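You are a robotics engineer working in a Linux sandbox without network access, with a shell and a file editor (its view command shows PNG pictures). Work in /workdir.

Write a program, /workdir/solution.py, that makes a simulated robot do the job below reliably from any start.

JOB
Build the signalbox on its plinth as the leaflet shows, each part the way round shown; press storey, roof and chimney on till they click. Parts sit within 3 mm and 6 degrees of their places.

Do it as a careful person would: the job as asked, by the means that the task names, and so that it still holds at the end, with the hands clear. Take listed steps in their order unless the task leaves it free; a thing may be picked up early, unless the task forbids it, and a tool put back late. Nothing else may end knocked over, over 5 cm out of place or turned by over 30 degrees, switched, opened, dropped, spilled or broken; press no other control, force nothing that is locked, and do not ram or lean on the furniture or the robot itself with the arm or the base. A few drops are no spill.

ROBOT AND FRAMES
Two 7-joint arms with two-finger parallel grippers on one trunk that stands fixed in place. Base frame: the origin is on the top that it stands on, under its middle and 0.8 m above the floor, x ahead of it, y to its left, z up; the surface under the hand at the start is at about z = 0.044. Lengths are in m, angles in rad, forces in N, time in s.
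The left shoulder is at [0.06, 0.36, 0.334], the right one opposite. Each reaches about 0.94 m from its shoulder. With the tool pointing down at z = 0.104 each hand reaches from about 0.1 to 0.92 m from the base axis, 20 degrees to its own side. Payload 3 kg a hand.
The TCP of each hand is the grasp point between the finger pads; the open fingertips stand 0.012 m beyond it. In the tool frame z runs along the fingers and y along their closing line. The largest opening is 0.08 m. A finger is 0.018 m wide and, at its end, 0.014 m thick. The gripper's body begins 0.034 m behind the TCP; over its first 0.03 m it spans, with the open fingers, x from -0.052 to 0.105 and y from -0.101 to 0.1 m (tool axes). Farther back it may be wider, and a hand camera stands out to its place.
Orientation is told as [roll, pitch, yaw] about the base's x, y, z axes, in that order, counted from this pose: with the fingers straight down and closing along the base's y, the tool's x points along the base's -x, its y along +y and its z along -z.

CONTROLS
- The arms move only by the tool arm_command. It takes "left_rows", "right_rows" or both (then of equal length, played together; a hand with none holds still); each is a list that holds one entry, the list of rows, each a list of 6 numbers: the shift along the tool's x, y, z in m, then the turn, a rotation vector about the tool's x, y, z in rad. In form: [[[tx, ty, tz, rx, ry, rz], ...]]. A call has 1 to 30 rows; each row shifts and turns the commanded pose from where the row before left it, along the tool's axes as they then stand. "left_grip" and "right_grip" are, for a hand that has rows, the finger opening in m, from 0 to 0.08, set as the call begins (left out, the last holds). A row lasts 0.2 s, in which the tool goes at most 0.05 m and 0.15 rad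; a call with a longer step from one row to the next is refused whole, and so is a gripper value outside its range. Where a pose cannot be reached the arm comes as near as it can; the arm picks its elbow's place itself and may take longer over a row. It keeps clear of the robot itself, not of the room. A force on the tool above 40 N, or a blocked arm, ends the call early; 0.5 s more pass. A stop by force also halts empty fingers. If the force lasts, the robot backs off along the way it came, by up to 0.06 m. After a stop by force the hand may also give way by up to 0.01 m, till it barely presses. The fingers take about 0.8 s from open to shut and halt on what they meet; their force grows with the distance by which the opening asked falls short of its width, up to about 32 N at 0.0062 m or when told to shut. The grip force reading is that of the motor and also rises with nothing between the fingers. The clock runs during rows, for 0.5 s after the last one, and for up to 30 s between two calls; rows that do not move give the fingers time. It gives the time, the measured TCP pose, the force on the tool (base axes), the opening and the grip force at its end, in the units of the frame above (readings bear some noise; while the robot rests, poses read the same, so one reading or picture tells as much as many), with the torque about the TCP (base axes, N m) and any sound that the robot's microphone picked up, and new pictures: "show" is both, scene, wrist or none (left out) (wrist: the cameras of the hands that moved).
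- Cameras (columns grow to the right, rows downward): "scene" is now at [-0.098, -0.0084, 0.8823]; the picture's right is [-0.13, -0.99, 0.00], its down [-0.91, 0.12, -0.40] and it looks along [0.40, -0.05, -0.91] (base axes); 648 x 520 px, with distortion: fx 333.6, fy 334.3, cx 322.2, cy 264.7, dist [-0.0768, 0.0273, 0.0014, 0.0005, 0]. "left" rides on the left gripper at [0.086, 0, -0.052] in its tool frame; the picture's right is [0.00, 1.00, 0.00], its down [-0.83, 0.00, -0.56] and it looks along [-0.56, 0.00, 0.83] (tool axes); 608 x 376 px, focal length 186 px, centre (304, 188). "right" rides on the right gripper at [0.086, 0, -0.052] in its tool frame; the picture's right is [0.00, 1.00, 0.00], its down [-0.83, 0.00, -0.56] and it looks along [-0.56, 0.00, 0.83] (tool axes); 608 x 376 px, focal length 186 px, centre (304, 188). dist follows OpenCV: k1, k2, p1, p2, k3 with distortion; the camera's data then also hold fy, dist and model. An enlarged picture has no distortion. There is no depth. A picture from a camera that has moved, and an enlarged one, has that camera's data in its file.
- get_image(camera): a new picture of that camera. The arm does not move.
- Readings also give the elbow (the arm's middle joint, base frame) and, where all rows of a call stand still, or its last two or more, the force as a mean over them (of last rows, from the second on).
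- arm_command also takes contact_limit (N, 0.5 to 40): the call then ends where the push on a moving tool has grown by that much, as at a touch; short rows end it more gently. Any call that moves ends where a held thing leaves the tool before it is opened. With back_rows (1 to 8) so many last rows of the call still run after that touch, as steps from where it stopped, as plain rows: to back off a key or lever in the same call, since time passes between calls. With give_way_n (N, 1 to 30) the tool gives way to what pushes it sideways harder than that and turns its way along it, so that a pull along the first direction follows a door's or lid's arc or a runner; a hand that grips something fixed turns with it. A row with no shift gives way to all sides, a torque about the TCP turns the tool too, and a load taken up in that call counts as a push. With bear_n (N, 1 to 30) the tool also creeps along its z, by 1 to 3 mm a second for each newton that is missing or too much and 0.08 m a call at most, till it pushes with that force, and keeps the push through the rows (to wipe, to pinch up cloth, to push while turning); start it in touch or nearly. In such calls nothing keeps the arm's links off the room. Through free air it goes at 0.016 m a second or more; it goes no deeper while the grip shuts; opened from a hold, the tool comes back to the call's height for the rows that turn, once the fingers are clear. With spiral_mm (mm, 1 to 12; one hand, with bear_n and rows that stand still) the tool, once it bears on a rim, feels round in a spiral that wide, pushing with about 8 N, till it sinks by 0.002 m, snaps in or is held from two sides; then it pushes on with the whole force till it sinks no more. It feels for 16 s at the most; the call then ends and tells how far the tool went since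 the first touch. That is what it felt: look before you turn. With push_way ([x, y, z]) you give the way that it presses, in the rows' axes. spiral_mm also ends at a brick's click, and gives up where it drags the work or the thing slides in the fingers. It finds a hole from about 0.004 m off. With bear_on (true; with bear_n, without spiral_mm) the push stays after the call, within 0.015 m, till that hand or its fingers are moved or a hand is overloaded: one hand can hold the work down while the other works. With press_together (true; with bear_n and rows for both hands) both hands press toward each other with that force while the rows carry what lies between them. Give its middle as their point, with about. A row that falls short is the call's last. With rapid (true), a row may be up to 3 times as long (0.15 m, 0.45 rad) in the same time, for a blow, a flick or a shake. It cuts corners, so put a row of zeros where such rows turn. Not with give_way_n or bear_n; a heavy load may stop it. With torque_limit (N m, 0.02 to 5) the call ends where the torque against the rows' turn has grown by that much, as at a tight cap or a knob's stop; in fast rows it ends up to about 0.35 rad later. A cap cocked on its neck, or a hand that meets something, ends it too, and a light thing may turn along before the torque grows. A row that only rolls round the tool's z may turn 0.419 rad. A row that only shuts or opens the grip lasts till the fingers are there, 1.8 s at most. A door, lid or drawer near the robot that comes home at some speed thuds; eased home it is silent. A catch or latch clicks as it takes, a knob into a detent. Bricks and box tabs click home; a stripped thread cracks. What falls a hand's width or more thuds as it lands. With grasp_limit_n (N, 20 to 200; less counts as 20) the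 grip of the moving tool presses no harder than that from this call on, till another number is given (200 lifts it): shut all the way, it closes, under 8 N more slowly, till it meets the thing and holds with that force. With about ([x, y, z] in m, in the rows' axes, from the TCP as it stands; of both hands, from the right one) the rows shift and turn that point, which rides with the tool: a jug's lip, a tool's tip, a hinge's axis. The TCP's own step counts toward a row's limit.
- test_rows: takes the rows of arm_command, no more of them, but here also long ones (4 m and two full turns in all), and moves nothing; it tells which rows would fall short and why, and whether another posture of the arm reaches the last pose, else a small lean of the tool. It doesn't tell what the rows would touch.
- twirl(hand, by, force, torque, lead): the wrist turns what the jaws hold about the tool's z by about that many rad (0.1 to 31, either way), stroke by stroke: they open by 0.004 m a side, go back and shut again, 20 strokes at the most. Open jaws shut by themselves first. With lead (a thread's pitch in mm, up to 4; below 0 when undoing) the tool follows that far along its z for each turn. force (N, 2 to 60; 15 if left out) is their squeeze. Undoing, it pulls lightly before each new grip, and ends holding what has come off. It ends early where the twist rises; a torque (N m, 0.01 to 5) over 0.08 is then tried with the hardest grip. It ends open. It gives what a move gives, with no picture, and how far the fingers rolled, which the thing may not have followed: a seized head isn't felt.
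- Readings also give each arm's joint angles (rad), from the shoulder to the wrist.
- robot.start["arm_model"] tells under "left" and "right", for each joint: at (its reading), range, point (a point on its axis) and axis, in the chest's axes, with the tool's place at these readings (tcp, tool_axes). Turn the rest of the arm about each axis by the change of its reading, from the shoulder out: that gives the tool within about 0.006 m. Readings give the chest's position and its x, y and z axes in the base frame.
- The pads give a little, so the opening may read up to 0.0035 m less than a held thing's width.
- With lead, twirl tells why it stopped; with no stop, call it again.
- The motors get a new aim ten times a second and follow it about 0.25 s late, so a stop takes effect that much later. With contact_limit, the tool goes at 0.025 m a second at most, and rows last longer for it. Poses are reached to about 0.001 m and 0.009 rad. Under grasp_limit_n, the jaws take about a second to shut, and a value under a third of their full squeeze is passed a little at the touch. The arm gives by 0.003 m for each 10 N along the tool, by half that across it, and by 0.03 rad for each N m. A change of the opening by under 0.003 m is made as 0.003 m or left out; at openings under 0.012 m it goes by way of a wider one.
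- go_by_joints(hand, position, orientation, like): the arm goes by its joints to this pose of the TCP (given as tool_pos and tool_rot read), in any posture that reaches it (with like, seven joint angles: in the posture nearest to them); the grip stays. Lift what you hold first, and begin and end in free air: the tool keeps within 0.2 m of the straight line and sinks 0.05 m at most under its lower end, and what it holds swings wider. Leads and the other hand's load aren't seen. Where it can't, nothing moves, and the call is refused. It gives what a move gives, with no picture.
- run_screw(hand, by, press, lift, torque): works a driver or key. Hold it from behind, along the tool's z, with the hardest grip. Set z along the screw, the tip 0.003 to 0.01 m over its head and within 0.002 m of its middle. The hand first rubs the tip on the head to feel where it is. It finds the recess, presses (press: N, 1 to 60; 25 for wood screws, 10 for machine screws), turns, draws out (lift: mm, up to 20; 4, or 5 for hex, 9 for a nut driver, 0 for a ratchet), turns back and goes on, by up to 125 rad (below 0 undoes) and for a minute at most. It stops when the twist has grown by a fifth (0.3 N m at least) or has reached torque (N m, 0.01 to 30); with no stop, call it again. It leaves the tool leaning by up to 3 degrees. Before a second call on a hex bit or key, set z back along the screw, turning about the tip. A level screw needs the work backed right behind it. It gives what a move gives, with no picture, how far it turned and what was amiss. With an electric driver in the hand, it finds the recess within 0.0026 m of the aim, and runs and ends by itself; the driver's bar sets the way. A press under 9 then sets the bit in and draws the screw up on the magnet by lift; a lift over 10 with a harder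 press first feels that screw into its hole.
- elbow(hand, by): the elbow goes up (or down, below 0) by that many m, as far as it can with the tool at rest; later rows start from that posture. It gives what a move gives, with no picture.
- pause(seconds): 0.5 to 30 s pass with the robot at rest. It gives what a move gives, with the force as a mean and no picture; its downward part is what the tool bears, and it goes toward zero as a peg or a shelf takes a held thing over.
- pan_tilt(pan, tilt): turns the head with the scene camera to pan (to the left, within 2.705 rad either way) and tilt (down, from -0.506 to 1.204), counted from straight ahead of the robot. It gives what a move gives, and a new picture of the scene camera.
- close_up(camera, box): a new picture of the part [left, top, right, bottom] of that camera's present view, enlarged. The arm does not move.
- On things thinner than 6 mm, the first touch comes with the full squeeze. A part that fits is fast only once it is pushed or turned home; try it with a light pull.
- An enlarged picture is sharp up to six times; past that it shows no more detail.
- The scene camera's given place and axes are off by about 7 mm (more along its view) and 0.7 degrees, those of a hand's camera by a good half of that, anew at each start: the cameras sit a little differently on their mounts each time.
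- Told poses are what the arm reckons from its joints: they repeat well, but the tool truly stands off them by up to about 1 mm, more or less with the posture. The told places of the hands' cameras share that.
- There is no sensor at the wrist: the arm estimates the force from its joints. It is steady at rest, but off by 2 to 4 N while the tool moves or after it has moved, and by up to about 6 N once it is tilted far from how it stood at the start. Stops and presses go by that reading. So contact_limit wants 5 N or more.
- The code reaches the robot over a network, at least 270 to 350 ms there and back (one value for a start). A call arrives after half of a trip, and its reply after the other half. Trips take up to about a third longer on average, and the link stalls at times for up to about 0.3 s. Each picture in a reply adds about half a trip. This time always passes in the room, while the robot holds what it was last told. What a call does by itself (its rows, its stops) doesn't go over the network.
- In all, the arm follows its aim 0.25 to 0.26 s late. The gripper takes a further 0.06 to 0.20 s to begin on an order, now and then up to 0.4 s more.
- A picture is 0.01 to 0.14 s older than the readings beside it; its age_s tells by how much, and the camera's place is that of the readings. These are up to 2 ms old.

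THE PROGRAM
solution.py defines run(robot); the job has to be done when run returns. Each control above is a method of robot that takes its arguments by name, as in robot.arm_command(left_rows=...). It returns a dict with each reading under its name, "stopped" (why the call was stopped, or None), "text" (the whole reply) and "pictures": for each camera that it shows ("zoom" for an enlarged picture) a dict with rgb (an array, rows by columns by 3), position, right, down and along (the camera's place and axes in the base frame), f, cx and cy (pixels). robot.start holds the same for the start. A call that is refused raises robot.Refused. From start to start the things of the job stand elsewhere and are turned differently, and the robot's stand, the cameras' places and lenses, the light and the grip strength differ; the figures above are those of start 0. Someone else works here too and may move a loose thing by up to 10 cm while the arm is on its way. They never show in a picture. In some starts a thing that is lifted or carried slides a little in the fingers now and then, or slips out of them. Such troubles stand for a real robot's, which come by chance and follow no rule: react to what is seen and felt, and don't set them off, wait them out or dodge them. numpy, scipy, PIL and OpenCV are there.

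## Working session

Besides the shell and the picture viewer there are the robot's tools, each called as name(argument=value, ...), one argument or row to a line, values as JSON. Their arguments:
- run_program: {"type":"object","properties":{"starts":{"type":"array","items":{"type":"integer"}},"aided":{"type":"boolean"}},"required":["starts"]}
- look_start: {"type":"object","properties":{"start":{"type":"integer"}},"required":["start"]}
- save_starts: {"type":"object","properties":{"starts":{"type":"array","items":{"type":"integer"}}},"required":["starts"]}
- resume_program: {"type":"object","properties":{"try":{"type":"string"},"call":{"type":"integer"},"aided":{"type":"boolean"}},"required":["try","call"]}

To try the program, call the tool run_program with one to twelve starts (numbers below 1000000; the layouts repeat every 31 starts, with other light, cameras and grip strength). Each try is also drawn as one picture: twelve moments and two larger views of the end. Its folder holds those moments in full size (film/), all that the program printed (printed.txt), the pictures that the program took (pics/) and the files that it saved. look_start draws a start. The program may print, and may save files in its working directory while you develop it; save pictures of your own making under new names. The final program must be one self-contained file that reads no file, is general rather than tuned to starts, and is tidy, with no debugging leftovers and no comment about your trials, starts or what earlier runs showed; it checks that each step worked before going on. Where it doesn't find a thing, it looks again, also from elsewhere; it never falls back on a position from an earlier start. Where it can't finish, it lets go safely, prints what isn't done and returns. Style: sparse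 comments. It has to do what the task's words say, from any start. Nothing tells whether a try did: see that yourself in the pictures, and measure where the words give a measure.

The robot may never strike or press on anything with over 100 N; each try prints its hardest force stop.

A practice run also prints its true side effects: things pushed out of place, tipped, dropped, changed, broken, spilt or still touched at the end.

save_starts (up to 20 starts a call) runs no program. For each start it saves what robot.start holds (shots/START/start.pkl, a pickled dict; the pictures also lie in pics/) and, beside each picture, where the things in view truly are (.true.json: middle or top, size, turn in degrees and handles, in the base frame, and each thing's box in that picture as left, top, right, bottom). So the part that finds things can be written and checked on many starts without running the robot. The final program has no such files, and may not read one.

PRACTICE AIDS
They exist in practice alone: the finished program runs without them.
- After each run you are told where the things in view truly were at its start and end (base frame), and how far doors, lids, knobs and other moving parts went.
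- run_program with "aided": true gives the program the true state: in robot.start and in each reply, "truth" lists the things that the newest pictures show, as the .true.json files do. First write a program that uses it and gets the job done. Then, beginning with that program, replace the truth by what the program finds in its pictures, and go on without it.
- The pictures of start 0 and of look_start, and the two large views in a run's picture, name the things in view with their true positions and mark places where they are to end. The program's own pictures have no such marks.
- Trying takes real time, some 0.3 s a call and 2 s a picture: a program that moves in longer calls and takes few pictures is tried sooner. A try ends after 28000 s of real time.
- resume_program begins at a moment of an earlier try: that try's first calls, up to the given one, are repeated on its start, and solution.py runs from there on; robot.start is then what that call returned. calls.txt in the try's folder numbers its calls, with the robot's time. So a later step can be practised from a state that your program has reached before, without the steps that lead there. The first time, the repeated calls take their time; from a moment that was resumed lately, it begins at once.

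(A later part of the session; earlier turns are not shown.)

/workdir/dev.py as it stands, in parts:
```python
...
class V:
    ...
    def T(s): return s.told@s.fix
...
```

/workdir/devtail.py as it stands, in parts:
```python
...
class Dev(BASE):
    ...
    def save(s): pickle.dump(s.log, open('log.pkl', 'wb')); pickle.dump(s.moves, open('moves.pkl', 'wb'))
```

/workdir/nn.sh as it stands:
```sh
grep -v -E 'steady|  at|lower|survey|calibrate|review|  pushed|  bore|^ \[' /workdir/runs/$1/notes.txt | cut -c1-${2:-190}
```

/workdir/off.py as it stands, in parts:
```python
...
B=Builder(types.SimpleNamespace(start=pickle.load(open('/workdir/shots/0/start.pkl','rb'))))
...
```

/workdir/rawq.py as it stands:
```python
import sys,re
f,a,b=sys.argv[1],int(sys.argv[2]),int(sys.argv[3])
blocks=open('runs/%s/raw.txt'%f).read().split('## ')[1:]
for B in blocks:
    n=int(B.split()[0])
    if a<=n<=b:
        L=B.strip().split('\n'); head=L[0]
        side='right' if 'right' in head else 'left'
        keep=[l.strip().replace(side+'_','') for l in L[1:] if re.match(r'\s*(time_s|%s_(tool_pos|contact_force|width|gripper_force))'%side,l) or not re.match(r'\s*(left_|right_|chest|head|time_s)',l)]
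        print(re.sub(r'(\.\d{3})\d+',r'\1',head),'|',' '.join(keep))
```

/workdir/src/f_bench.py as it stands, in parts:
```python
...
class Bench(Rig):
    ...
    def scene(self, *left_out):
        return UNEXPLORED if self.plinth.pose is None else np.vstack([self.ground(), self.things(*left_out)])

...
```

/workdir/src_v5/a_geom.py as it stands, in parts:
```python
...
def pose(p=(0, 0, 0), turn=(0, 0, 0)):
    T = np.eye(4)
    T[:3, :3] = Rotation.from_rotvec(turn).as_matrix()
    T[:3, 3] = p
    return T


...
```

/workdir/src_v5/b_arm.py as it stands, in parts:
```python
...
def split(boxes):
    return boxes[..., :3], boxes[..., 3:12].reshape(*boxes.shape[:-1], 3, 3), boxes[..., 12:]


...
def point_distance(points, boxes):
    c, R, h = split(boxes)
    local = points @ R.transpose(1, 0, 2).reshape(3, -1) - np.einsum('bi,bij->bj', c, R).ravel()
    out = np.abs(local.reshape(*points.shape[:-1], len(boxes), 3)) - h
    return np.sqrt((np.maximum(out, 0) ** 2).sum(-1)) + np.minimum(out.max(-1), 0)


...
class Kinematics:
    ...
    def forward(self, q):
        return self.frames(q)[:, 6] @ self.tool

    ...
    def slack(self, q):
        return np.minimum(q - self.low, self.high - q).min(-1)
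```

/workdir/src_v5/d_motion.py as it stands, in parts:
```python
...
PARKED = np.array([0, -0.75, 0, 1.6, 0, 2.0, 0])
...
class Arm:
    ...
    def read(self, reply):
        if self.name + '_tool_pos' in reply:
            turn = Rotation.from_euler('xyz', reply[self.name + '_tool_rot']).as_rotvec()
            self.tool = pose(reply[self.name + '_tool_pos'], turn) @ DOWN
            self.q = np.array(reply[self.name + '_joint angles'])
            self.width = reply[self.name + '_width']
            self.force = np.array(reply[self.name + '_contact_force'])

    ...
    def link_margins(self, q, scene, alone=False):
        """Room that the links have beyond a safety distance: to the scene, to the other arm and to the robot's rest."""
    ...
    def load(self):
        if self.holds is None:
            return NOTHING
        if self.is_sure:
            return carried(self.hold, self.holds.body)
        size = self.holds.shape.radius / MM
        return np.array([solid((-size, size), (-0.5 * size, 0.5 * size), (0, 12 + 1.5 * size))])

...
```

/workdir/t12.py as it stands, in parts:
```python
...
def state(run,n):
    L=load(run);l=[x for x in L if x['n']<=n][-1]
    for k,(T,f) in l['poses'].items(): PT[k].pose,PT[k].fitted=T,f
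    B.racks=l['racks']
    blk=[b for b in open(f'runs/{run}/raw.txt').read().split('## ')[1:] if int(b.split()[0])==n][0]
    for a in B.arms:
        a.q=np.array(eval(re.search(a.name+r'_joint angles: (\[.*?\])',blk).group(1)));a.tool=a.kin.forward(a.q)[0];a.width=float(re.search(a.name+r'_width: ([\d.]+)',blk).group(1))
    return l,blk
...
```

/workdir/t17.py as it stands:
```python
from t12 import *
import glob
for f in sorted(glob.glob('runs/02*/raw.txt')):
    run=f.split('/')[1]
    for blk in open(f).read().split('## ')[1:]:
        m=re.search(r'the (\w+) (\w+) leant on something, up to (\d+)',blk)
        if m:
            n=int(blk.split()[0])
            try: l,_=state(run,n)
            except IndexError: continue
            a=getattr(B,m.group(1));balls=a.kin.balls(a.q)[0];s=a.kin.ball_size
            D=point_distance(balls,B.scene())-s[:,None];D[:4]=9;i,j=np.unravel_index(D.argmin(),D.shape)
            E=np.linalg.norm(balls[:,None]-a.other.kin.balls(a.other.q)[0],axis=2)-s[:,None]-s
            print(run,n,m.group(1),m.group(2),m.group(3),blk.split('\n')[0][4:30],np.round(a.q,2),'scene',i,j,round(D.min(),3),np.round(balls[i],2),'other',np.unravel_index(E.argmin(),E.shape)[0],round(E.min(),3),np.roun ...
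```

```bash
cd /workdir; sh nn.sh 029_start222 170 | awk '/===== chimney/{f=1} f' | head -60; python3 rawq.py 029_start222 705 710 | cut -c1-300; cat t12.py
```

```text
[543 1139s p144] ===== chimney
[554 1164s p146] examine chimney 0.84 [0.94 0.94] [0.38 0.36]
[554 1164s p146] found chimney [ 244.2 -417.9   20.9] [  2.3  87.2 -31.2] off truth [-0.3  0.1 -0.1] [0.98 0.94]
[554 1164s p146] grasp right 0.18 way 0 merit 0.92 onward 0.36 seat [-8.1  0.  22.9] [  0.  84. 180.]
[561 1179s p147] before grasp 0.94 132 [-0.67 -0.64  0.43 -0.16 -0.04 -0.43]
[563 1183s p147] gripped 15.2 15.0 [-0.9 -0.8  0.9]
[574 1206s p147] stop sed its limit at 40 N (the readings are from after the stop) 
[574 1206s p147] TROUBLE the right hand met something
[575 1206s p148] gauge 0.97 92 [-0.42  0.58 -0.27  0.01  1.24  0.08] [0.87 0.72 0.72 0.72]
[575 1206s p148] deliver seat 0.11 [-30.   -0.  140.6] [ 0.  0. 90.]
[587 1229s p150] gauge 0.9 211 [ 0.2  -0.25  0.5  -0.07  0.94  0.  ] [0.9  0.84 0.86 0.86]
[590 1232s p152] gauge 0.94 205 [ 0.23 -0.02  0.62  0.04  0.58  0.  ] [0.9  0.84 0.84 0.85]
[593 1240s p152] stop None ['heard: snap']
[597 1244s p154] misfit 0.95 248 [ 0.39 -0.07  0.38] [0.91 0.91 0.92 0.64 0.38 0.32]
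[597 1244s p154] ===== stairs
[603 1258s p156] examine stairs 0.86 [1.   0.93] [0.37 0.39]
[603 1258s p156] found stairs [ 292.8 -176.3   13.8] [  0.1   0.2 125.2] off truth [-0.3 -1.2 -0.2] [0.91 0.53]
[603 1258s p156] grasp left 0.16 way 0 merit 0.96 onward 0.16 stage [ 0.   0.  43.5] [  0.  -0. -90.]
[603 1258s p156] grasp left 0.16 way 0 merit 0.96 onward 0.16 stage [ 0.   0.  43.5] [ 0.  0. 90.]
[610 1281s p157] before grasp 0.94 570 [0.63 0.6  0.12 0.04 0.27 0.11]
[612 1286s p157] gripped 21.7 22.0 [-2.2 -2.7  2.1]
[616 1292s p157] TROUBLE test drop stairs [ 0.33 -0.13  0.17]
[624 1311s p160] search stairs [[ 0.29 -0.1   0.03]
[640 1351s p162] examine stairs 0.84 [0.97 0.91] [0.41 0.33]
[640 1351s p162] found stairs [ 319.4 -115.4   24.4] [  0.9  89.6 160.8] off truth [ 0.3 -1.4 -0.4] [0.46 0.88]
[640 1351s p162] grasp left 0.04 way 0 merit 0.42 onward 0.09 stage [-4.5 12.7 44.7] [180.  90.   0.]
[647 1378s p163] before grasp 1.0 353 [ 0.54  0.77 -0.1   0.06  0.41 -0.03]
[649 1384s p163] gripped 45.2 40.54 [-1.8 -4.   1.5]
[651 1386s p163] TROUBLE the fingers did not close on the stairs
[664 1419s p165] examine stairs 0.82 [0.96 0.85] [0.41 0.33]
[664 1419s p165] found stairs [ 319.  -116.9   24.3] [  21.4   89.6 -178. ] off truth [-0.2 -1.2 -0.5] [0.52 0.92]
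[664 1419s p165] grasp right 0.04 way 0 merit 0.42 onward 0.09 stage [-4.5 12.7 44.7] [180.  90.   0.]
[669 1442s p166] before grasp 0.99 359 [-0.38  0.5   0.78  0.37  0.25 -0.1 ]
[671 1447s p166] gripped 40.0 40.54 [-0.7 -0.4 -0.5]
[673 1449s p166] deliver stage 0.07 [  30. -128.    1.] [90.1 90.   0. ]
[675 1451s p167] gauge 0.9 267 [ 0.19 -0.5  -0.38  0.06 -0.32  0.09] [0.85 0.7  0.71 0.71]
[677 1456s p167] stop hand): the force on the tool changed by as much as was asked 
[692 1486s p169] examine stairs 0.82 [0.84 0.98] [0.36 0.38]
[692 1486s p169] found stairs [302.9  50.3  24.2] [-14.8  89.5 165.1] off truth [ 0.9 -0.7 -0.5] [0.91 0.74]
[692 1486s p169] grasp right 0.15 way 0 merit 0.7 onward 0.21 meeting [-9.4 16.5 32. ] [ 90.   0. -96.]
[692 1486s p169] grasp right 0.14 way 0 merit 0.68 onward 0.21 meeting [-13.5  17.4  32. ] [ 90.   0. -90.]
[700 1513s p170] before grasp 0.96 382 [-0.62 -0.21  0.48  0.44 -0.09 -0.08]
[702 1518s p170] gripped 63.0 64.0 [-0.7 -1.8 -1.2]
[704 1521s p170] deliver meeting 0.13 [  75.7 -119.   267.4] [ -68.2   44.7 -157.2]
[709 1535s p170] stop ft hand): the arm was blocked (forearm on something outside) ['the left forearm leant on something, up to 56 N', 'hardest press of base, trunk or ar
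[709 1535s p170] TROUBLE stopped (left hand): the arm was blocked (forearm on something outside); the commanded pose is now the measured one
[710 1535s p171] gauge 0.96 340 [-0.35  0.31 -0.05  0.06  0.15 -0.16] [0.96 0.68 0.68 0.68]
[710 1535s p171] deliver meeting 0.12 [  98.3 -148.9  160.4] [ -10.2   60.5 -144.1]
[711 1538s p171] stop None ['hardest press of base, trunk or arm so far: 54 N']
[712 1540s p171] stop None ['hardest press of base, trunk or arm so far: 54 N']
[713 1543s p171] stop None ['hardest press of base, trunk or arm so far: 54 N']
[714 1546s p171] stop None ['hardest press of base, trunk or arm so far: 54 N']
[715 1547s p171] stop None ['hardest press of base, trunk or arm so far: 54 N']
[716 1550s p171] stop None ['hardest press of base, trunk or arm so far: 54 N']
[718 1550s p173] gauge 0.93 887 [ 0.2  -0.3  -0.29  0.16  0.15  0.2 ] [0.9  0.84 0.84 0.84 0.16 0.44 0.19]
[719 1557s p173] stop None ['hardest press of base, trunk or arm so far: 54 N']
[720 1559s p173] stop None ['hardest press of base, trunk or arm so far: 54 N']
[720 1559s p173] gripped 21.7 22.0 [-1.5  0.5  2.8]
[721 1560s p173] stop None ['hardest press of base, trunk or arm so far: 54 N']
[722 1562s p173] stop None ['hardest press of base, trunk or arm so far: 54 N']
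705 go_by_joints {'hand': 'right', 'position': [0.270, 0.032, 0.147]}  | time_s: 1523.2 tool_pos: [0.2708, 0.0315, 0.1477] contact_force: [-0.5, -2.5, -1.1] width: 0.063 gripper_force: 34.2 stops so far: 1, the hardest at 40 N
706 go_by_joints {'hand': 'right', 'position': [0.282, -0.021, 0.298]}  | time_s: 1525.6 tool_pos: [0.2828, -0.0218, 0.2982] contact_force: [-0.4, 2.8, 0.2] width: 0.063 gripper_force: 34.0 stops so far: 1, the hardest at 40 N
707 arm_command {'left_rows': 1, 'left_grip': 0.032}  | time_s: 1526.9 tool_pos: [0.2829, 0.3603, 0.7636] contact_force: [-2.7, -2.5, 2.5] width: 0.0323 gripper_force: 0.1 left joints allow a turn about the tool's z of: [5.236, -3.665] stops so far: 1, the hardest at 40 N
708 go_by_joints {'hand': 'left', 'position': [0.342, 0.152, 0.799]}  | time_s: 1529.7 tool_pos: [0.3425, 0.1526, 0.7985] contact_force: [-2.6, 0.5, 2.9] width: 0.0323 gripper_force: 0.1 stops so far: 1, the hardest at 40 N
709 go_by_joints {'hand': 'left', 'position': [0.404, 0.078, 0.775]}  | time_s: 1534.6 tool_pos: [0.4133, 0.1146, 0.8207] contact_force: [-4.7, 0.4, 4.7] width: 0.0323 gripper_force: 0.0 the left forearm leant on something, up to 56 N hardest press of base, trunk or arm so far: 54 N stops so far: 2,
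from off import *
import re
def state(run,n):
    L=load(run);l=[x for x in L if x['n']<=n][-1]
    for k,(T,f) in l['poses'].items(): PT[k].pose,PT[k].fitted=T,f
    B.racks=l['racks']
    blk=[b for b in open(f'runs/{run}/raw.txt').read().split('## ')[1:] if int(b.split()[0])==n][0]
    for a in B.arms:
        a.q=np.array(eval(re.search(a.name+r'_joint angles: (\[.*?\])',blk).group(1)));a.tool=a.kin.forward(a.q)[0];a.width=float(re.search(a.name+r'_width: ([\d.]+)',blk).group(1))
    return l,blk
if __name__=='__main__':
    l,blk=state('023_start110',426);a=B.right;print(a.q,a.link_margins(a.q,B.scene()))
    balls=a.kin.balls(a.q)[0];D=point_distance(balls,B.scene())-a.kin.ball_size[:,None]
    for i in range(4,len(balls)): print(i,np.round(balls[i],3),D[i].argmin(),round(D[i].min(),3))
    print({k:v for k,v in l['truth'].items() if 'leaf' in k or 'digg' in k or 'exc' in k})
    for run,n in (('023_start108',349),('023_start108',350),('023_start103',300),('023_start103',302),('023_start103',305),('023_start103',330)):
        try: l,blk=state(run,n)
        except IndexError: continue
        print(run,n,blk.split('\n')[0][:50],B.left.link_margins(B.left.q,B.scene()))
        bl,br=B.left.kin.balls(B.left.q)[0],B.right.kin.balls(B.right.q)[0];s=B.left.kin.ball_size
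        D=np.linalg.norm(bl[:,None]-br,axis=2)-s[:,None]-s;print('   ',np.unravel_index(D.argmin(),D.shape),D.min())
```

```bash
cd /workdir; cat > t22.py <<'E'
from t12 import *
import sys,pickle
np.set_printoptions(precision=3,suppress=True,linewidth=200)
for run,n in (('029_start187',350),('029_start187',351),('029_start222',708),('029_start222',709)):
    l,blk=state(run,n);a=B.left
    print(run,n,'q',a.q,'plinth',B.plinth.pose[:3,3],a.link_margins(a.q,B.scene()),re.search(r'left_elbow.*',blk).group(0))
    balls=a.kin.balls(a.q)[0];D=point_distance(balls,B.scene())-a.kin.ball_size[:,None]
    if n in(351,709):
        for i in range(4,17): print('  ',i,np.round(balls[i],3),D[i].argmin(),round(D[i].min(),3))
        m=[x for x in pickle.load(open(f'runs/{run}/moves.pkl','rb')) if x[0]=='left']
        j=min(range(len(m)),key=lambda j:np.abs(m[j][1]-prev).max());print('  like',m[j][2],m[j][-1]); print('  next',m[j+1][1],m[j+1][2])
    prev=a.q
E
python3 t22.py; python3 t17.py 2>&1 | tail -20
```

```text
029_start187 350 q [ 0.4   -1.391 -0.099  2.988  1.808  1.403 -1.665] plinth [0.429 0.031 0.024] [[0.063 0.372 0.086]] left_elbow: [-0.21, 0.483, 0.4711]
029_start187 351 q [ 1.386 -1.396 -0.721  2.862 -1.243 -0.398  0.548] plinth [0.429 0.031 0.024] [[-0.119  0.383  0.026]] left_elbow: [0.0582, 0.665, 0.4501]
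   4 [0.011 0.62  0.381] 11 -0.006
   5 [0.098 0.679 0.414] 11 -0.111
   6 [0.019 0.651 0.486] 11 -0.042
   7 [0.123 0.646 0.514] 11 -0.093
   8 [0.145 0.59  0.517] 11 -0.061
   9 [0.17  0.524 0.519] 11 -0.022
   10 [0.163 0.446 0.501] 11 0.055
   11 [0.165 0.371 0.489] 11 0.119
   12 [0.19  0.306 0.491] 11 0.144
   13 [0.246 0.329 0.527] 11 0.095
   14 [0.196 0.332 0.602] 11 0.127
   15 [0.188 0.388 0.58 ] 11 0.087
   16 [0.22  0.34  0.561] 11 0.102
  like [ 0.404 -1.639 -0.073  3.007  1.834  1.316 -1.534] False
  next [ 1.386 -1.396 -0.721  2.862 -1.243 -0.398  0.548] [ 1.182 -1.373 -0.603  2.722 -1.087 -0.137  0.586]
029_start222 708 q [-0.127 -0.752  0.143  1.813  0.946  1.569 -0.452] plinth [0.43  0.08  0.024] [[0.11  0.34  0.337]] left_elbow: [-0.0941, 0.3281, 0.62]
029_start222 709 q [ 1.515 -0.852 -0.456  1.922  2.426 -0.061 -1.943] plinth [0.43  0.08  0.024] [[-0.013  0.277  0.279]] left_elbow: [0.0862, 0.551, 0.5981]
   4 [0.049 0.562 0.511] 11 0.058
   5 [0.134 0.569 0.58 ] 11 -0.005
   6 [0.037 0.532 0.616] 11 0.083
   7 [0.116 0.558 0.686] 11 0.021
   8 [0.144 0.511 0.711] 11 0.043
   9 [0.176 0.455 0.739] 11 0.07
   10 [0.238 0.424 0.78 ] 11 0.068
   11 [0.292 0.386 0.818] 11 0.071
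   12 [0.324 0.331 0.846] 11 0.083
   13 [0.272 0.29  0.825] 11 0.151
   14 [0.32  0.266 0.753] 11 0.146
   15 [0.291 0.314 0.732] 11 0.125
   16 [0.291 0.286 0.785] 11 0.142
  like [ 0.559 -0.735  0.048  2.201  1.849  0.522 -0.837] False
  next [ 1.515 -0.852 -0.456  1.922  2.426 -0.061 -1.943] [ 1.493 -0.753 -0.408  1.825  2.462 -0.081 -1.915]
020_start39 490 left wrist 19 go_by_joints {'hand': 'lef [ 0.75 -0.99 -0.28  2.05  1.04  1.17 -1.12] scene 15 11 -0.01 [0.27 0.45 0.87] other 1 0.313 [-0.018  0.392  0.317]
020_start45 181 left forearm 61 go_by_joints {'hand': 'lef [ 1.48 -1.19 -0.3   1.99  2.24 -0.16 -2.34] scene 5 11 -0.045 [0.11 0.64 0.51] other 0 0.239 [-0.053  0.254  0.271]
023_start110 426 right forearm 7 arm_command {'right_rows': [-0.12  0.23  0.22  2.88  2.34 -0.01 -2.66] scene 23 2 -0.006 [ 0.27 -0.43  0.04] other 0 0.456 [0.018 0.435 0.014]
023_start110 427 right forearm 5 arm_command {'right_rows': [-0.1   0.23  0.21  2.88  2.34 -0.01 -2.67] scene 23 2 -0.007 [ 0.27 -0.43  0.04] other 0 0.456 [0.018 0.435 0.015]
024_start125 126 left forearm 49 arm_command {'left_rows':  [ 1.36  0.62 -1.19  2.46  1.58  2.5   1.01] scene 15 11 -0.002 [0.48 0.28 0.22] other 23 0.072 [-0.01   0.048  0.164]
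024_start125 128 left forearm 13 go_by_joints {'hand': 'lef [ 1.36  0.62 -1.19  2.45  1.58  2.5   1.01] scene 15 11 -0.003 [0.49 0.28 0.22] other 23 0.074 [-0.011  0.05   0.166]
024_start125 129 left forearm 6 go_by_joints {'hand': 'rig [ 1.36  0.62 -1.19  2.45  1.58  2.5   1.01] scene 15 11 -0.003 [0.49 0.28 0.22] other 23 0.083 [-0.011  0.045  0.166]
025_start125 234 left forearm 49 arm_command {'left_rows':  [-0.42  0.33  0.72  2.43  0.96  1.47 -3.06] scene 15 11 -0.003 [0.52 0.26 0.24] other 22 0.054 [-0.011  0.03   0.193]
025_start125 236 left forearm 8 go_by_joints {'hand': 'lef [-0.4   0.24  0.78  2.45  1.05  1.5  -3.03] scene 15 11 0.026 [0.5  0.23 0.27] other 22 0.027 [0.018 0.003 0.184]
029_start187 351 left forearm 47 go_by_joints {'hand': 'lef [ 1.39 -1.4  -0.72  2.86 -1.24 -0.4   0.55] scene 5 11 -0.111 [0.1  0.68 0.41] other 23 0.407 [-0.119  0.383  0.026]
029_start187 352 left forearm 36 go_by_joints {'hand': 'lef [ 1.39 -1.4  -0.72  2.86 -1.25 -0.39  0.55] scene 5 11 -0.112 [0.1  0.68 0.41] other 23 0.408 [-0.12   0.384  0.026]
029_start187 353 left forearm 19 go_by_joints {'hand': 'rig [ 1.39 -1.4  -0.72  2.86 -1.25 -0.39  0.55] scene 5 11 -0.112 [0.1  0.68 0.41] other 23 0.408 [-0.12   0.384  0.026]
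029_start187 354 left forearm 14 go_by_joints {'hand': 'lef [ 1.14 -1.31 -0.52  2.61 -0.98 -0.04  0.48] scene 5 11 -0.051 [0.02 0.66 0.46] other 23 0.421 [-0.059  0.397  0.122]
029_start222 709 left forearm 56 go_by_joints {'hand': 'lef [ 1.52 -0.85 -0.46  1.92  2.43 -0.06 -1.94] scene 5 11 -0.005 [0.13 0.57 0.58] other 0 0.313 [-0.013  0.277  0.279]
```

```bash
cd /workdir; cat > t23.py <<'E'
from off import *
import re,pickle,glob,os
np.set_printoptions(precision=2,suppress=True,linewidth=220)
rows=[]
for d in sorted(glob.glob('runs/*')):
    if not (os.path.exists(d+'/moves.pkl') and os.path.exists(d+'/raw.txt')): continue
    m=pickle.load(open(d+'/moves.pkl','rb'))
    blks=[b for b in open(d+'/raw.txt').read().split('## ')[1:] if b.split()[1]=='go_by_joints']
    k=0
    for h,q0,like,oq,w,ref in m:
        a=getattr(B,h)
        if ref: rows.append((h=='left',*q0,*like,*np.full(7,np.nan),*oq,0));continue
        if k>=len(blks): break
        pos=np.array(eval(re.search(r"'position': (\[.*?\])",blks[k]).group(1)))
        if np.linalg.norm(a.kin.forward(like)[0][:3,3]-pos)>0.004: continue
        got=np.array(eval(re.search(h+r'_joint angles: (\[.*?\])',blks[k]).group(1)));st='stopped' in blks[k];k+=1
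        rows.append((h=='left',*q0,*like,*got,*oq,st))
D=np.array(rows,float);np.save('gbj.npy',D)
dev=np.abs(D[:,15:22]-D[:,8:15]).max(1)
print(len(D),np.isnan(dev).sum(),[(t,(dev>t).sum()) for t in (.02,.05,.1,.2,.4,.8)])
print(B.left.kin.low,B.left.kin.high)
for r,e in zip(D,dev):
    if e>0.25:
        a=B.left if r[0] else B.right;T=a.kin.forward(r[8:15])[0]
        print('L' if r[0] else 'R',r[8:15],'d',r[15:22]-r[8:15],'len %.1f'%np.abs(r[8:15]-r[1:8]).max(),T[:3,3],'sl %.2f'%a.kin.slack(r[8:15]),int(r[-1]))
E
python3 t23.py | head -90
```

```text
9788 453 [(0.02, np.int64(4503)), (0.05, np.int64(1767)), (0.1, np.int64(350)), (0.2, np.int64(91)), (0.4, np.int64(21)), (0.8, np.int64(8))]
[-2.86 -1.73 -2.86  0.1  -2.86 -0.58 -3.65] [2.86 1.73 2.86 3.04 2.86 3.12 2.08]
R [ 0.72 -1.7   0.71  3.01  0.54  0.98  0.21] d [ 0.36  0.22 -0.29  0.03 -0.63 -0.11  0.46] len 1.1 [ 0.15 -0.1   0.43] sl 0.03 0
R [-0.4   0.02 -0.36  2.65 -1.91  1.   -0.3 ] d [-0.38 -0.    0.39  0.    0.    0.01  0.  ] len 1.0 [ 0.31 -0.77  0.2 ] sl 0.39 0
L [ 1.47 -0.04 -0.76  2.11 -0.03  1.06 -2.41] d [-0.33  0.01  0.33  0.    0.02 -0.   -0.01] len 3.3 [0.47 0.01 0.33] sl 0.93 0
R [-1.38 -0.15  0.79  2.82  2.83 -0.32 -3.62] d [ 0.34  0.03 -0.28  0.02 -0.17 -0.02  0.22] len 2.7 [ 0.21 -0.54  0.14] sl 0.03 0
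L [ 0.62 -0.88 -0.02  2.32  1.38  0.79 -0.61] d [ 0.12 -0.11 -0.25 -0.27 -0.33  0.38 -0.51] len 1.4 [0.33 0.08 0.75] sl 0.72 1
R [ 0.46 -1.03 -0.26  2.23  0.71  1.48  0.29] d [-0.43  0.08  0.13 -0.04  0.23  0.24 -0.18] len 0.7 [ 0.29 -0.23  0.7 ] sl 0.70 0
L [ 0.68 -0.02 -0.36  2.69  0.94  0.61 -1.61] d [ 0.32 -0.   -0.31  0.   -0.01 -0.01  0.01] len 1.0 [0.43 0.2  0.14] sl 0.35 0
L [ 0.51 -1.2  -0.11  2.41  1.42  0.78 -0.93] d [ 0.97  0.01 -0.18 -0.42  0.83 -0.94 -1.4 ] len 1.4 [0.28 0.21 0.81] sl 0.53 1
R [ 0.08 -1.08  0.15  2.25 -0.64  1.45 -0.81] d [ 0.43  0.04 -0.11 -0.04 -0.24  0.23  0.2 ] len 0.8 [ 0.32 -0.39  0.69] sl 0.65 0
L [ 1.02 -0.01 -0.71  2.67 -1.45  0.38 -1.  ] d [-0.62  0.    0.62  0.    0.   -0.    0.  ] len 1.4 [0.47 0.22 0.15] sl 0.37 0
R [ 0.54 -1.46  0.53  2.66  0.41  1.23  0.15] d [ 0.33  0.16 -0.12  0.02 -0.34 -0.08  0.3 ] len 0.4 [ 0.14 -0.09  0.51] sl 0.27 0
L [ 0.62 -0.01 -0.3   2.74 -0.01  0.41 -1.24] d [ 0.25 -0.   -0.25 -0.   -0.    0.    0.  ] len 2.4 [0.44 0.23 0.13] sl 0.30 0
L [ 0.27  0.95  0.34  0.26  0.2   2.58 -2.42] d [ 0.03 -0.23 -0.24  0.4   0.13 -0.16 -0.13] len 2.4 [0.57 0.1  0.47] sl 0.15 0
L [ 0.28  0.94  0.33  0.26  0.21  2.58 -2.42] d [ 0.03 -0.22 -0.23  0.38  0.12 -0.15 -0.12] len 0.9 [0.57 0.1  0.47] sl 0.16 0
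R [ 1.41  0.   -0.98  2.83 -2.19 -0.09  0.34] d [-0.35 -0.01  0.34  0.02  0.06  0.01 -0.08] len 0.6 [ 0.28 -0.17  0.1 ] sl 0.21 0
R [ 0.15 -0.67 -0.05  1.87 -0.55  1.39  0.42] d [ 0.39 -0.03 -0.17 -0.02 -0.21  0.13  0.14] len 0.6 [ 0.44 -0.43  0.74] sl 1.06 0
L [ 1.28  0.27 -0.87  1.89  1.56  2.53  1.09] d [ 0.08  0.35 -0.33  0.56  0.02 -0.04 -0.08] len 0.6 [ 0.33 -0.02  0.53] sl 0.59 1
L [ 1.65  0.04 -1.07  2.38  0.05  1.01 -3.12] d [-0.31 -0.01  0.31  0.   -0.02 -0.    0.02] len 5.2 [0.43 0.12 0.2 ] sl 0.52 0
L [ 1.62  0.03 -1.04  2.38  0.05  1.01 -3.12] d [-0.27 -0.01  0.27  0.   -0.01  0.    0.01] len 5.1 [0.43 0.12 0.2 ] sl 0.52 0
L [ 0.1   0.03  0.41  2.47 -0.46  0.55  1.41] d [ 0.28 -0.   -0.28  0.    0.01 -0.   -0.01] len 2.6 [0.5  0.13 0.19] sl 0.56 0
L [ 1.14 -0.   -0.42  2.5   0.19  1.37 -1.61] d [-0.33  0.    0.33 -0.    0.    0.    0.  ] len 1.0 [0.27 0.13 0.18] sl 0.54 0
L [ 2.2   0.02 -1.19  2.51 -0.75  1.1   1.13] d [-0.37 -0.01  0.37 -0.   -0.    0.01  0.  ] len 1.3 [0.36 0.09 0.19] sl 0.53 0
L [ 1.35  0.   -0.69  2.52  0.01  0.61 -0.92] d [-0.27  0.    0.27 -0.   -0.01  0.    0.  ] len 0.6 [0.43 0.08 0.18] sl 0.51 0
L [ 0.31 -1.58 -0.31  2.83  1.23  1.49  1.79] d [-0.41  0.12  0.06 -0.02  0.16  0.38 -0.08] len 0.3 [0.16 0.22 0.63] sl 0.15 0
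L [ 0.42 -1.48 -0.41  2.98  1.42  1.49  1.95] d [-0.25  0.1   0.09 -0.01  0.1   0.26 -0.02] len 0.2 [0.19 0.2  0.6 ] sl 0.06 0
L [-1.63 -1.22  1.74  2.66  2.05  3.01  1.51] d [-0.07  0.26  0.03 -0.05 -0.31 -0.23 -0.18] len 0.3 [0.34 0.13 0.27] sl 0.12 0
R [ 0.44 -0.76 -0.19  1.88  0.65  1.4  -0.21] d [-1.56 -0.08  0.5  -0.08  0.85  0.81 -0.36] len 0.6 [ 0.36 -0.21  0.79] sl 0.97 0
L [ 0.66  0.03  0.02  2.59 -0.4   0.75  1.55] d [-0.3   0.    0.3  -0.   -0.01  0.01  0.01] len 0.4 [0.39 0.13 0.13] sl 0.44 0
R [ 0.7  -1.19 -0.58  2.17  1.42  0.73 -1.42] d [-0.43  0.24  0.04 -0.    0.28  0.39 -0.01] len 0.4 [ 0.37 -0.46  0.86] sl 0.54 0
R [ 0.53 -1.14 -0.64  2.29  1.98  0.7  -1.77] d [-0.32  0.18  0.08  0.03  0.09  0.26  0.14] len 0.3 [ 0.41 -0.52  0.81] sl 0.59 0
R [ 0.48 -1.14 -0.65  2.41  2.26  0.59 -1.91] d [-0.36  0.19  0.15  0.05  0.01  0.26  0.26] len 0.4 [ 0.43 -0.53  0.74] sl 0.59 0
R [ 0.78 -1.1  -0.63  2.16  1.42  0.72 -0.7 ] d [-0.26  0.16  0.03 -0.    0.18  0.24 -0.02] len 0.4 [ 0.43 -0.43  0.83] sl 0.63 0
R [ 0.72 -1.12 -0.66  2.28  1.91  0.58 -0.85] d [-0.32  0.19  0.08  0.03  0.1   0.28  0.13] len 0.4 [ 0.45 -0.47  0.78] sl 0.60 0
R [ 0.4  -0.74 -0.12  1.86  0.69  1.38 -0.1 ] d [-1.03 -0.04  0.36 -0.06  0.56  0.49 -0.27] len 0.7 [ 0.36 -0.18  0.79] sl 0.99 0
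L [ 1.83  0.01 -0.88  2.63 -1.59  1.02 -3.35] d [-0.31 -0.    0.31  0.   -0.    0.    0.  ] len 0.3 [0.42 0.09 0.2 ] sl 0.30 0
L [ 0.19 -0.71  0.06  1.73 -0.67  1.43 -0.46] d [ 0.41  0.01 -0.14 -0.03 -0.25  0.17  0.13] len 0.7 [0.39 0.38 0.84] sl 1.02 0
L [ 0.71 -0.7  -0.04  2.14 -1.85  0.55 -1.2 ] d [-1.26 -0.17  0.64 -0.34 -0.73 -0.79  1.37] len 1.1 [0.44 0.11 0.79] sl 0.90 0
L [ 1.65 -0.02 -0.97  2.48  0.13  0.6   2.05] d [-0.28  0.01  0.28 -0.    0.02 -0.   -0.01] len 0.3 [0.43 0.05 0.2 ] sl 0.03 0
L [ 0.4  -1.64 -0.07  3.01  1.83  1.32 -1.53] d [ 0.98  0.24 -0.65 -0.14 -3.08 -1.71  2.08] len 0.2 [0.15 0.16 0.64] sl 0.03 1
L [ 1.18 -1.37 -0.6   2.72 -1.09 -0.14  0.59] d [ 0.21 -0.03 -0.12  0.14 -0.16 -0.26 -0.04] len 0.3 [0.3  0.2  0.72] sl 0.31 1
L [ 0.35 -0.77 -0.02  1.9   0.6   1.41 -0.18] d [-1.49 -0.21  0.34 -0.09  0.87  0.83 -0.4 ] len 0.6 [0.33 0.16 0.77] sl 0.95 0
R [ 1.48 -0.44 -0.41  2.59  2.74 -0.19 -3.3 ] d [ 0.02 -0.02  0.05  0.04 -0.26  0.    0.32] len 0.4 [ 0.28 -0.02  0.3 ] sl 0.12 0
L [ 0.41 -1.32  0.7   2.57 -0.61  1.63  0.27] d [ 0.53  0.34 -0.21 -0.06 -0.25  0.36  0.34] len 0.3 [0.2  0.22 0.57] sl 0.41 0
R [-0.89 -0.03  0.32  2.67  2.58 -0.24 -3.17] d [ 0.37 -0.   -0.35  0.01 -0.07 -0.    0.09] len 0.4 [ 0.28 -0.59  0.14] sl 0.28 0
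R [-1.26  0.03  1.2   2.86 -0.57  1.78 -1.52] d [ 0.25 -0.01 -0.24  0.    0.01 -0.01 -0.01] len 0.4 [ 0.16 -0.48  0.21] sl 0.18 0
L [ 1.24 -0.21 -0.4   2.81 -2.83 -0.4   2.05] d [-0.3   0.01  0.24  0.02  0.15 -0.02 -0.2 ] len 0.4 [0.16 0.15 0.16] sl 0.03 0
R [ 0.31 -0.73 -0.1   1.91  0.63  1.48 -0.71] d [-0.97 -0.05  0.37 -0.07  0.49  0.44 -0.3 ] len 0.7 [ 0.37 -0.2   0.75] sl 1.00 0
L [ 0.22  0.02  0.67  2.7   2.11 -0.1  -0.12] d [-0.28 -0.01  0.29  0.02 -0.08 -0.    0.09] len 0.5 [0.35 0.15 0.13] sl 0.34 0
L [ 0.38 -0.01  0.49  2.68  1.75  0.12 -0.54] d [-0.42 -0.01  0.42  0.   -0.01  0.01  0.02] len 0.5 [0.38 0.08 0.15] sl 0.36 0
L [ 0.86  0.04 -0.54  2.4   0.13  1.22 -1.42] d [-0.34 -0.01  0.34  0.   -0.02 -0.    0.02] len 2.7 [0.42 0.22 0.19] sl 0.63 0
L [ 1.36  0.04 -0.17  2.35 -0.49  1.1  -2.27] d [-0.28  0.    0.28 -0.   -0.01  0.    0.01] len 3.0 [ 0.29 -0.02  0.21] sl 0.69 0
R [ 0.48 -0.95 -0.86  1.97 -0.26  1.47 -1.42] d [-0.28  0.22  0.08  0.01  0.26 -0.04 -0.22] len 0.4 [ 0.38 -0.66  0.58] sl 0.78 0
R [ 0.47 -1.03 -0.85  1.97 -0.36  1.5  -1.35] d [-0.32  0.26  0.06  0.02  0.3  -0.07 -0.26] len 0.3 [ 0.35 -0.68  0.58] sl 0.70 0
R [ 0.47 -1.03 -0.84  1.97 -0.35  1.5  -1.35] d [-0.32  0.26  0.06  0.02  0.3  -0.07 -0.26] len 0.3 [ 0.35 -0.68  0.58] sl 0.70 0
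R [ 1.49  0.04 -0.4   2.28  0.03  1.35 -3.12] d [-0.3  -0.    0.3  -0.   -0.01  0.    0.01] len 2.4 [ 0.24 -0.    0.22] sl 0.52 0
R [ 0.48 -1.03 -0.85  1.95 -0.35  1.51 -1.35] d [-0.32  0.26  0.06  0.01  0.31 -0.06 -0.26] len 0.4 [ 0.35 -0.68  0.59] sl 0.70 0
R [ 0.47 -1.03 -0.85  1.97 -0.35  1.5  -1.35] d [-0.32  0.26  0.06  0.02  0.3  -0.07 -0.26] len 0.3 [ 0.35 -0.68  0.58] sl 0.70 0
L [ 0.41  0.03  0.31  2.51  1.02  0.18 -1.29] d [-0.27  0.    0.27  0.   -0.02 -0.01  0.01] len 2.4 [0.48 0.04 0.21] sl 0.52 0
R [ 0.38 -0.75 -0.03  2.26  0.92  1.   -1.15] d [-0.43 -0.02  0.23 -0.03  0.24  0.23 -0.12] len 0.6 [ 0.41 -0.13  0.67] sl 0.78 0
R [ 0.93 -1.03  0.46  3.01 -0.65  0.54 -3.62] d [ 0.18  0.07 -0.19 -0.03 -0.25  0.12  0.17] len 0.3 [ 0.2  -0.04  0.37] sl 0.03 0
L [ 1.81 -0.03 -0.6   2.82 -0.57  0.61  1.83] d [-0.33  0.    0.33  0.    0.01 -0.01 -0.01] len 4.3 [0.19 0.07 0.1 ] sl 0.22 0
L [ 1.87 -0.04 -1.02  2.38  0.2   0.97 -2.41] d [-0.28  0.01  0.27 -0.    0.01  0.   -0.01] len 0.4 [ 0.34 -0.    0.22] sl 0.66 0
R [ 0.54 -1.46  0.51  2.65  0.38  1.21  0.17] d [ 0.32  0.15 -0.12  0.02 -0.33 -0.07  0.3 ] len 0.3 [ 0.15 -0.09  0.52] sl 0.27 0
L [ 0.31 -0.74 -0.01  1.85  0.69  1.37 -0.3 ] d [-0.44 -0.01  0.16 -0.03  0.26  0.2  -0.15] len 0.7 [0.34 0.15 0.8 ] sl 0.99 0
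L [ 0.56 -0.74  0.05  2.2   1.85  0.52 -0.84] d [ 0.96 -0.12 -0.5  -0.28  0.58 -0.58 -1.11] len 1.0 [0.41 0.08 0.78] sl 0.84 1
```

```bash
cd /workdir; cat > t24.py <<'E'
from off import *
np.set_printoptions(precision=2,suppress=True,linewidth=220)
D=np.load('gbj.npy');F=[]
for r in D:
    a=B.left if r[0] else B.right;s=1 if r[0] else -1;like,got=r[8:15],r[15:22]
    T=a.kin.forward(like)[0];b=a.kin.balls(like)[0]
    e=np.nan if np.isnan(got[0]) else np.linalg.norm(a.kin.balls(got)[0]-b,axis=1)[2:14].max()
    el=(b[5]+b[6])/2
    F.append((e,T[2,3],T[2,2],like[1],el[0],el[2],b[13][2],np.abs(like-r[1:8]).max(),np.abs(like-PARKED).max(),a.kin.slack(like),like[3],like[5]))
F=np.array(F);np.save('gbjF.npy',F)
names='z toolz q2 elx elz wristz len fromP slack q4 q6'.split()
ok=~np.isnan(F[:,0]);np_=F[:,8]>0.01
print('parked goals',(~np_&ok).sum(),np.nanmax(F[~np_,0]))
for k,n in enumerate(names,1):
    edges=np.quantile(F[ok&np_,k],[0,.005,.02,.05,.1,.3,.7,.9,.95,.98,.995,1]);out=[]
    for lo,hi in zip(edges,edges[1:]):
        m=ok&np_&(F[:,k]>=lo)&(F[:,k]<=hi);out.append('%.2f:%d/%d'%(lo,(F[m,0]>0.05).sum(),m.sum()))
    print(n,*out)
m=ok&(F[:,0]>0.05)
print(F[m][np.argsort(F[m,1])])
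E
python3 t24.py
```

```text
parked goals 578 0.004966227733387319
z 0.04:0/44 0.06:0/132 0.07:0/262 0.09:0/438 0.12:0/1751 0.20:3/3503 0.36:15/1751 0.58:18/452 0.64:4/378 0.71:15/132 0.83:3/44
toolz -1.00:0/44 -1.00:0/132 -1.00:0/262 -1.00:0/455 -1.00:2/1818 -0.97:15/3515 -0.81:12/1751 -0.61:9/438 -0.46:2/262 -0.12:8/132 0.26:10/44
q2 -1.70:9/44 -1.30:3/132 -1.22:9/262 -1.09:8/438 -0.99:24/1751 -0.63:0/3503 0.11:2/1751 0.51:1/438 0.72:2/262 0.99:0/132 1.19:0/44
elx -0.25:7/44 -0.21:3/132 -0.18:10/262 -0.16:9/438 -0.12:22/1751 -0.03:3/3503 0.13:2/1751 0.21:0/438 0.27:0/262 0.32:2/142 0.36:0/47
elz 0.33:2/44 0.41:6/135 0.45:4/269 0.49:10/438 0.54:22/1751 0.60:14/3503 0.65:0/1751 0.66:0/438 0.66:0/262 0.66:0/132 0.66:0/44
wristz 0.18:0/44 0.24:0/132 0.27:1/262 0.29:0/438 0.31:0/1751 0.40:9/3509 0.57:29/1766 0.76:12/564 0.84:2/266 0.85:5/132 0.90:0/44
len 0.01:0/44 0.02:0/132 0.09:0/262 0.13:1/438 0.21:16/1751 0.33:38/3503 1.14:3/1751 2.69:0/440 3.26:0/263 3.69:0/132 4.40:0/44
fromP 0.07:0/44 0.29:0/335 0.45:0/264 0.53:17/438 0.78:8/1751 1.15:18/3503 1.85:11/1773 2.70:1/506 3.09:0/273 3.26:0/138 3.48:3/44
slack 0.03:5/127 0.03:6/176 0.07:6/262 0.17:2/438 0.24:5/1751 0.37:16/3503 0.70:22/1756 1.04:1/440 1.18:0/262 1.28:0/132 1.42:0/44
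q4 0.26:2/50 0.79:0/133 1.12:0/262 1.36:0/438 1.68:27/1751 2.18:13/3503 2.64:7/1751 2.77:1/438 2.82:2/262 2.89:6/176 3.01:4/45
q6 -0.55:0/44 -0.53:0/132 -0.31:1/262 0.07:0/438 0.41:12/1751 0.93:29/3508 1.58:11/1753 1.89:1/439 2.06:0/288 2.10:0/312 2.35:4/44
[[ 0.05  0.23 -0.99  0.66 -0.06  0.61  0.43  0.28  2.75  0.12  2.75  0.93]
 [ 0.08  0.27  0.27 -1.22  0.16  0.43  0.29  0.28  2.05  0.12  2.66  3.01]
 [ 0.06  0.27 -0.99  0.47  0.01  0.63  0.48  1.13  2.57  0.19  2.4   1.02]
 [ 0.06  0.37 -0.57 -1.03 -0.11  0.56  0.47  0.23  3.62  0.03  3.01  0.54]
 [ 0.06  0.37 -0.57 -1.03 -0.11  0.56  0.47  0.26  3.62  0.03  3.01  0.54]
 [ 0.08  0.41 -0.8  -0.76 -0.03  0.62  0.62  0.18  1.24  0.5   2.54  1.91]
 [ 0.17  0.43 -0.67 -1.7  -0.22  0.36  0.5   1.12  1.41  0.03  3.01  0.98]
 [ 0.08  0.47 -0.75  0.94  0.34  0.46  0.67  0.93  2.42  0.16  0.26  2.58]
 [ 0.08  0.47 -0.75  0.95  0.34  0.46  0.67  2.42  2.42  0.15  0.26  2.58]
 [ 0.05  0.49 -0.78 -1.26 -0.17  0.5   0.6   0.22  1.08  0.36  2.68  1.02]
 [ 0.06  0.49 -0.59 -1.26  0.02  0.51  0.6   0.24  3.62  0.03  2.81  1.24]
 [ 0.05  0.5  -0.76 -1.3  -0.18  0.49  0.61  0.22  1.08  0.36  2.68  1.04]
 [ 0.12  0.51 -0.79 -1.46 -0.22  0.44  0.62  0.35  1.06  0.27  2.66  1.23]
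 [ 0.12  0.52 -0.77 -1.46 -0.22  0.44  0.63  0.35  1.05  0.27  2.65  1.21]
 [ 0.08  0.52 -0.06 -1.21 -0.14  0.51  0.54  0.32  1.22  0.21  2.82  1.56]
 [ 0.29  0.53  0.26  0.27  0.16  0.62  0.52  0.56  1.56  0.59  1.89  2.53]
 [ 0.06  0.56 -0.84 -0.93 -0.11  0.56  0.7   0.22  0.89  0.8   2.01  1.37]
 [ 0.19  0.57 -0.28 -1.32 -0.23  0.47  0.61  0.32  0.97  0.41  2.57  1.63]
 [ 0.1   0.58 -0.85 -0.95 -0.11  0.56  0.73  0.36  1.42  0.78  1.97  1.47]
 [ 0.11  0.58 -0.85 -1.03 -0.13  0.54  0.73  0.35  1.35  0.7   1.97  1.5 ]
 [ 0.11  0.58 -0.85 -1.03 -0.13  0.54  0.73  0.35  1.35  0.7   1.97  1.5 ]
 [ 0.11  0.58 -0.85 -1.03 -0.13  0.54  0.73  0.35  1.35  0.7   1.97  1.5 ]
 [ 0.11  0.59 -0.84 -1.03 -0.13  0.54  0.73  0.35  1.35  0.7   1.95  1.51]
 [ 0.09  0.6   0.27 -1.48 -0.21  0.44  0.54  0.23  1.95  0.06  2.98  1.49]
 [ 0.07  0.6  -0.81 -0.85 -0.08  0.58  0.74  0.39  1.56  0.88  1.86  1.5 ]
 [ 0.08  0.6  -0.9  -0.97 -0.16  0.56  0.77  0.37  0.73  0.75  1.92  1.85]
 [ 0.08  0.6  -0.9  -0.97 -0.16  0.56  0.77  0.37  0.73  0.76  1.92  1.85]
 [ 0.08  0.6  -0.9  -0.97 -0.16  0.56  0.77  0.37  0.73  0.76  1.92  1.85]
 [ 0.08  0.6  -0.9  -0.97 -0.16  0.56  0.77  0.37  0.73  0.76  1.92  1.85]
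 [ 0.08  0.6  -0.9  -0.97 -0.16  0.56  0.77  0.37  0.73  0.75  1.92  1.85]
 [ 0.08  0.6  -0.9  -0.97 -0.16  0.56  0.77  0.37  0.73  0.76  1.92  1.85]
 [ 0.08  0.6  -0.9  -0.97 -0.16  0.56  0.77  0.37  0.73  0.76  1.92  1.85]
 [ 0.08  0.6  -0.9  -0.97 -0.16  0.56  0.77  0.36  0.73  0.76  1.92  1.85]
 [ 0.08  0.6  -0.9  -0.97 -0.16  0.56  0.77  0.36  0.73  0.76  1.92  1.85]
 [ 0.08  0.62  0.12 -1.58 -0.25  0.41  0.57  0.23  1.88  0.13  2.91  1.65]
 [ 0.14  0.63  0.01 -1.58 -0.23  0.41  0.6   0.25  1.79  0.15  2.83  1.49]
 [ 0.37  0.64  0.36 -1.64 -0.23  0.39  0.55  0.25  1.83  0.03  3.01  1.32]
 [ 0.09  0.67 -0.46 -0.75 -0.08  0.62  0.73  0.58  1.15  0.78  2.26  1.  ]
 [ 0.12  0.69 -0.6  -1.08 -0.18  0.55  0.78  0.8   0.81  0.65  2.25  1.45]
 [ 0.11  0.7  -0.52 -1.03 -0.14  0.57  0.77  0.7   0.71  0.7   2.23  1.48]
 [ 0.08  0.72  0.27 -1.37 -0.01  0.46  0.59  0.26  2.14  0.31  2.72 -0.14]
 [ 0.08  0.73  0.6  -1.12 -0.12  0.53  0.66  0.35  2.21  0.61  2.39  0.51]
 [ 0.12  0.74  0.67 -1.14 -0.15  0.53  0.66  0.38  2.26  0.59  2.41  0.59]
 [ 0.08  0.74 -0.73 -0.67 -0.07  0.63  0.85  0.61  0.61  1.06  1.87  1.39]
 [ 0.17  0.75 -0.03 -0.88 -0.09  0.6   0.73  1.38  1.38  0.72  2.32  0.79]
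 [ 0.19  0.75 -0.67 -0.73 -0.08  0.62  0.85  0.7   0.71  1.    1.91  1.48]
 [ 0.31  0.77 -0.65 -0.77 -0.09  0.62  0.86  0.6   0.6   0.95  1.9   1.41]
 [ 0.22  0.78  0.21 -0.74 -0.07  0.62  0.75  1.05  1.85  0.84  2.2   0.52]
 [ 0.1   0.78  0.65 -1.12 -0.1   0.53  0.69  0.38  1.91  0.6   2.28  0.58]
 [ 0.3   0.79 -0.56 -0.76 -0.08  0.62  0.86  0.65  0.65  0.97  1.88  1.4 ]
 [ 0.2   0.79 -0.56 -0.74 -0.08  0.62  0.86  0.69  0.69  0.99  1.86  1.38]
 [ 0.27  0.79  0.23 -0.7  -0.04  0.63  0.76  1.05  1.85  0.9   2.14  0.55]
 [ 0.09  0.8  -0.58 -0.74 -0.08  0.62  0.87  0.69  0.69  0.99  1.85  1.37]
 [ 0.1   0.81  0.73 -1.14 -0.14  0.53  0.7   0.32  1.98  0.59  2.29  0.7 ]
 [ 0.28  0.81  0.22 -1.2  -0.17  0.52  0.74  1.42  1.42  0.53  2.41  0.78]
 [ 0.08  0.83  0.52 -1.1  -0.08  0.54  0.73  0.35  1.42  0.63  2.16  0.72]
 [ 0.08  0.84 -0.56 -0.71 -0.08  0.63  0.9   0.7   0.67  1.02  1.73  1.43]
 [ 0.13  0.86  0.58 -1.19 -0.12  0.52  0.74  0.38  1.42  0.54  2.17  0.73]]
```

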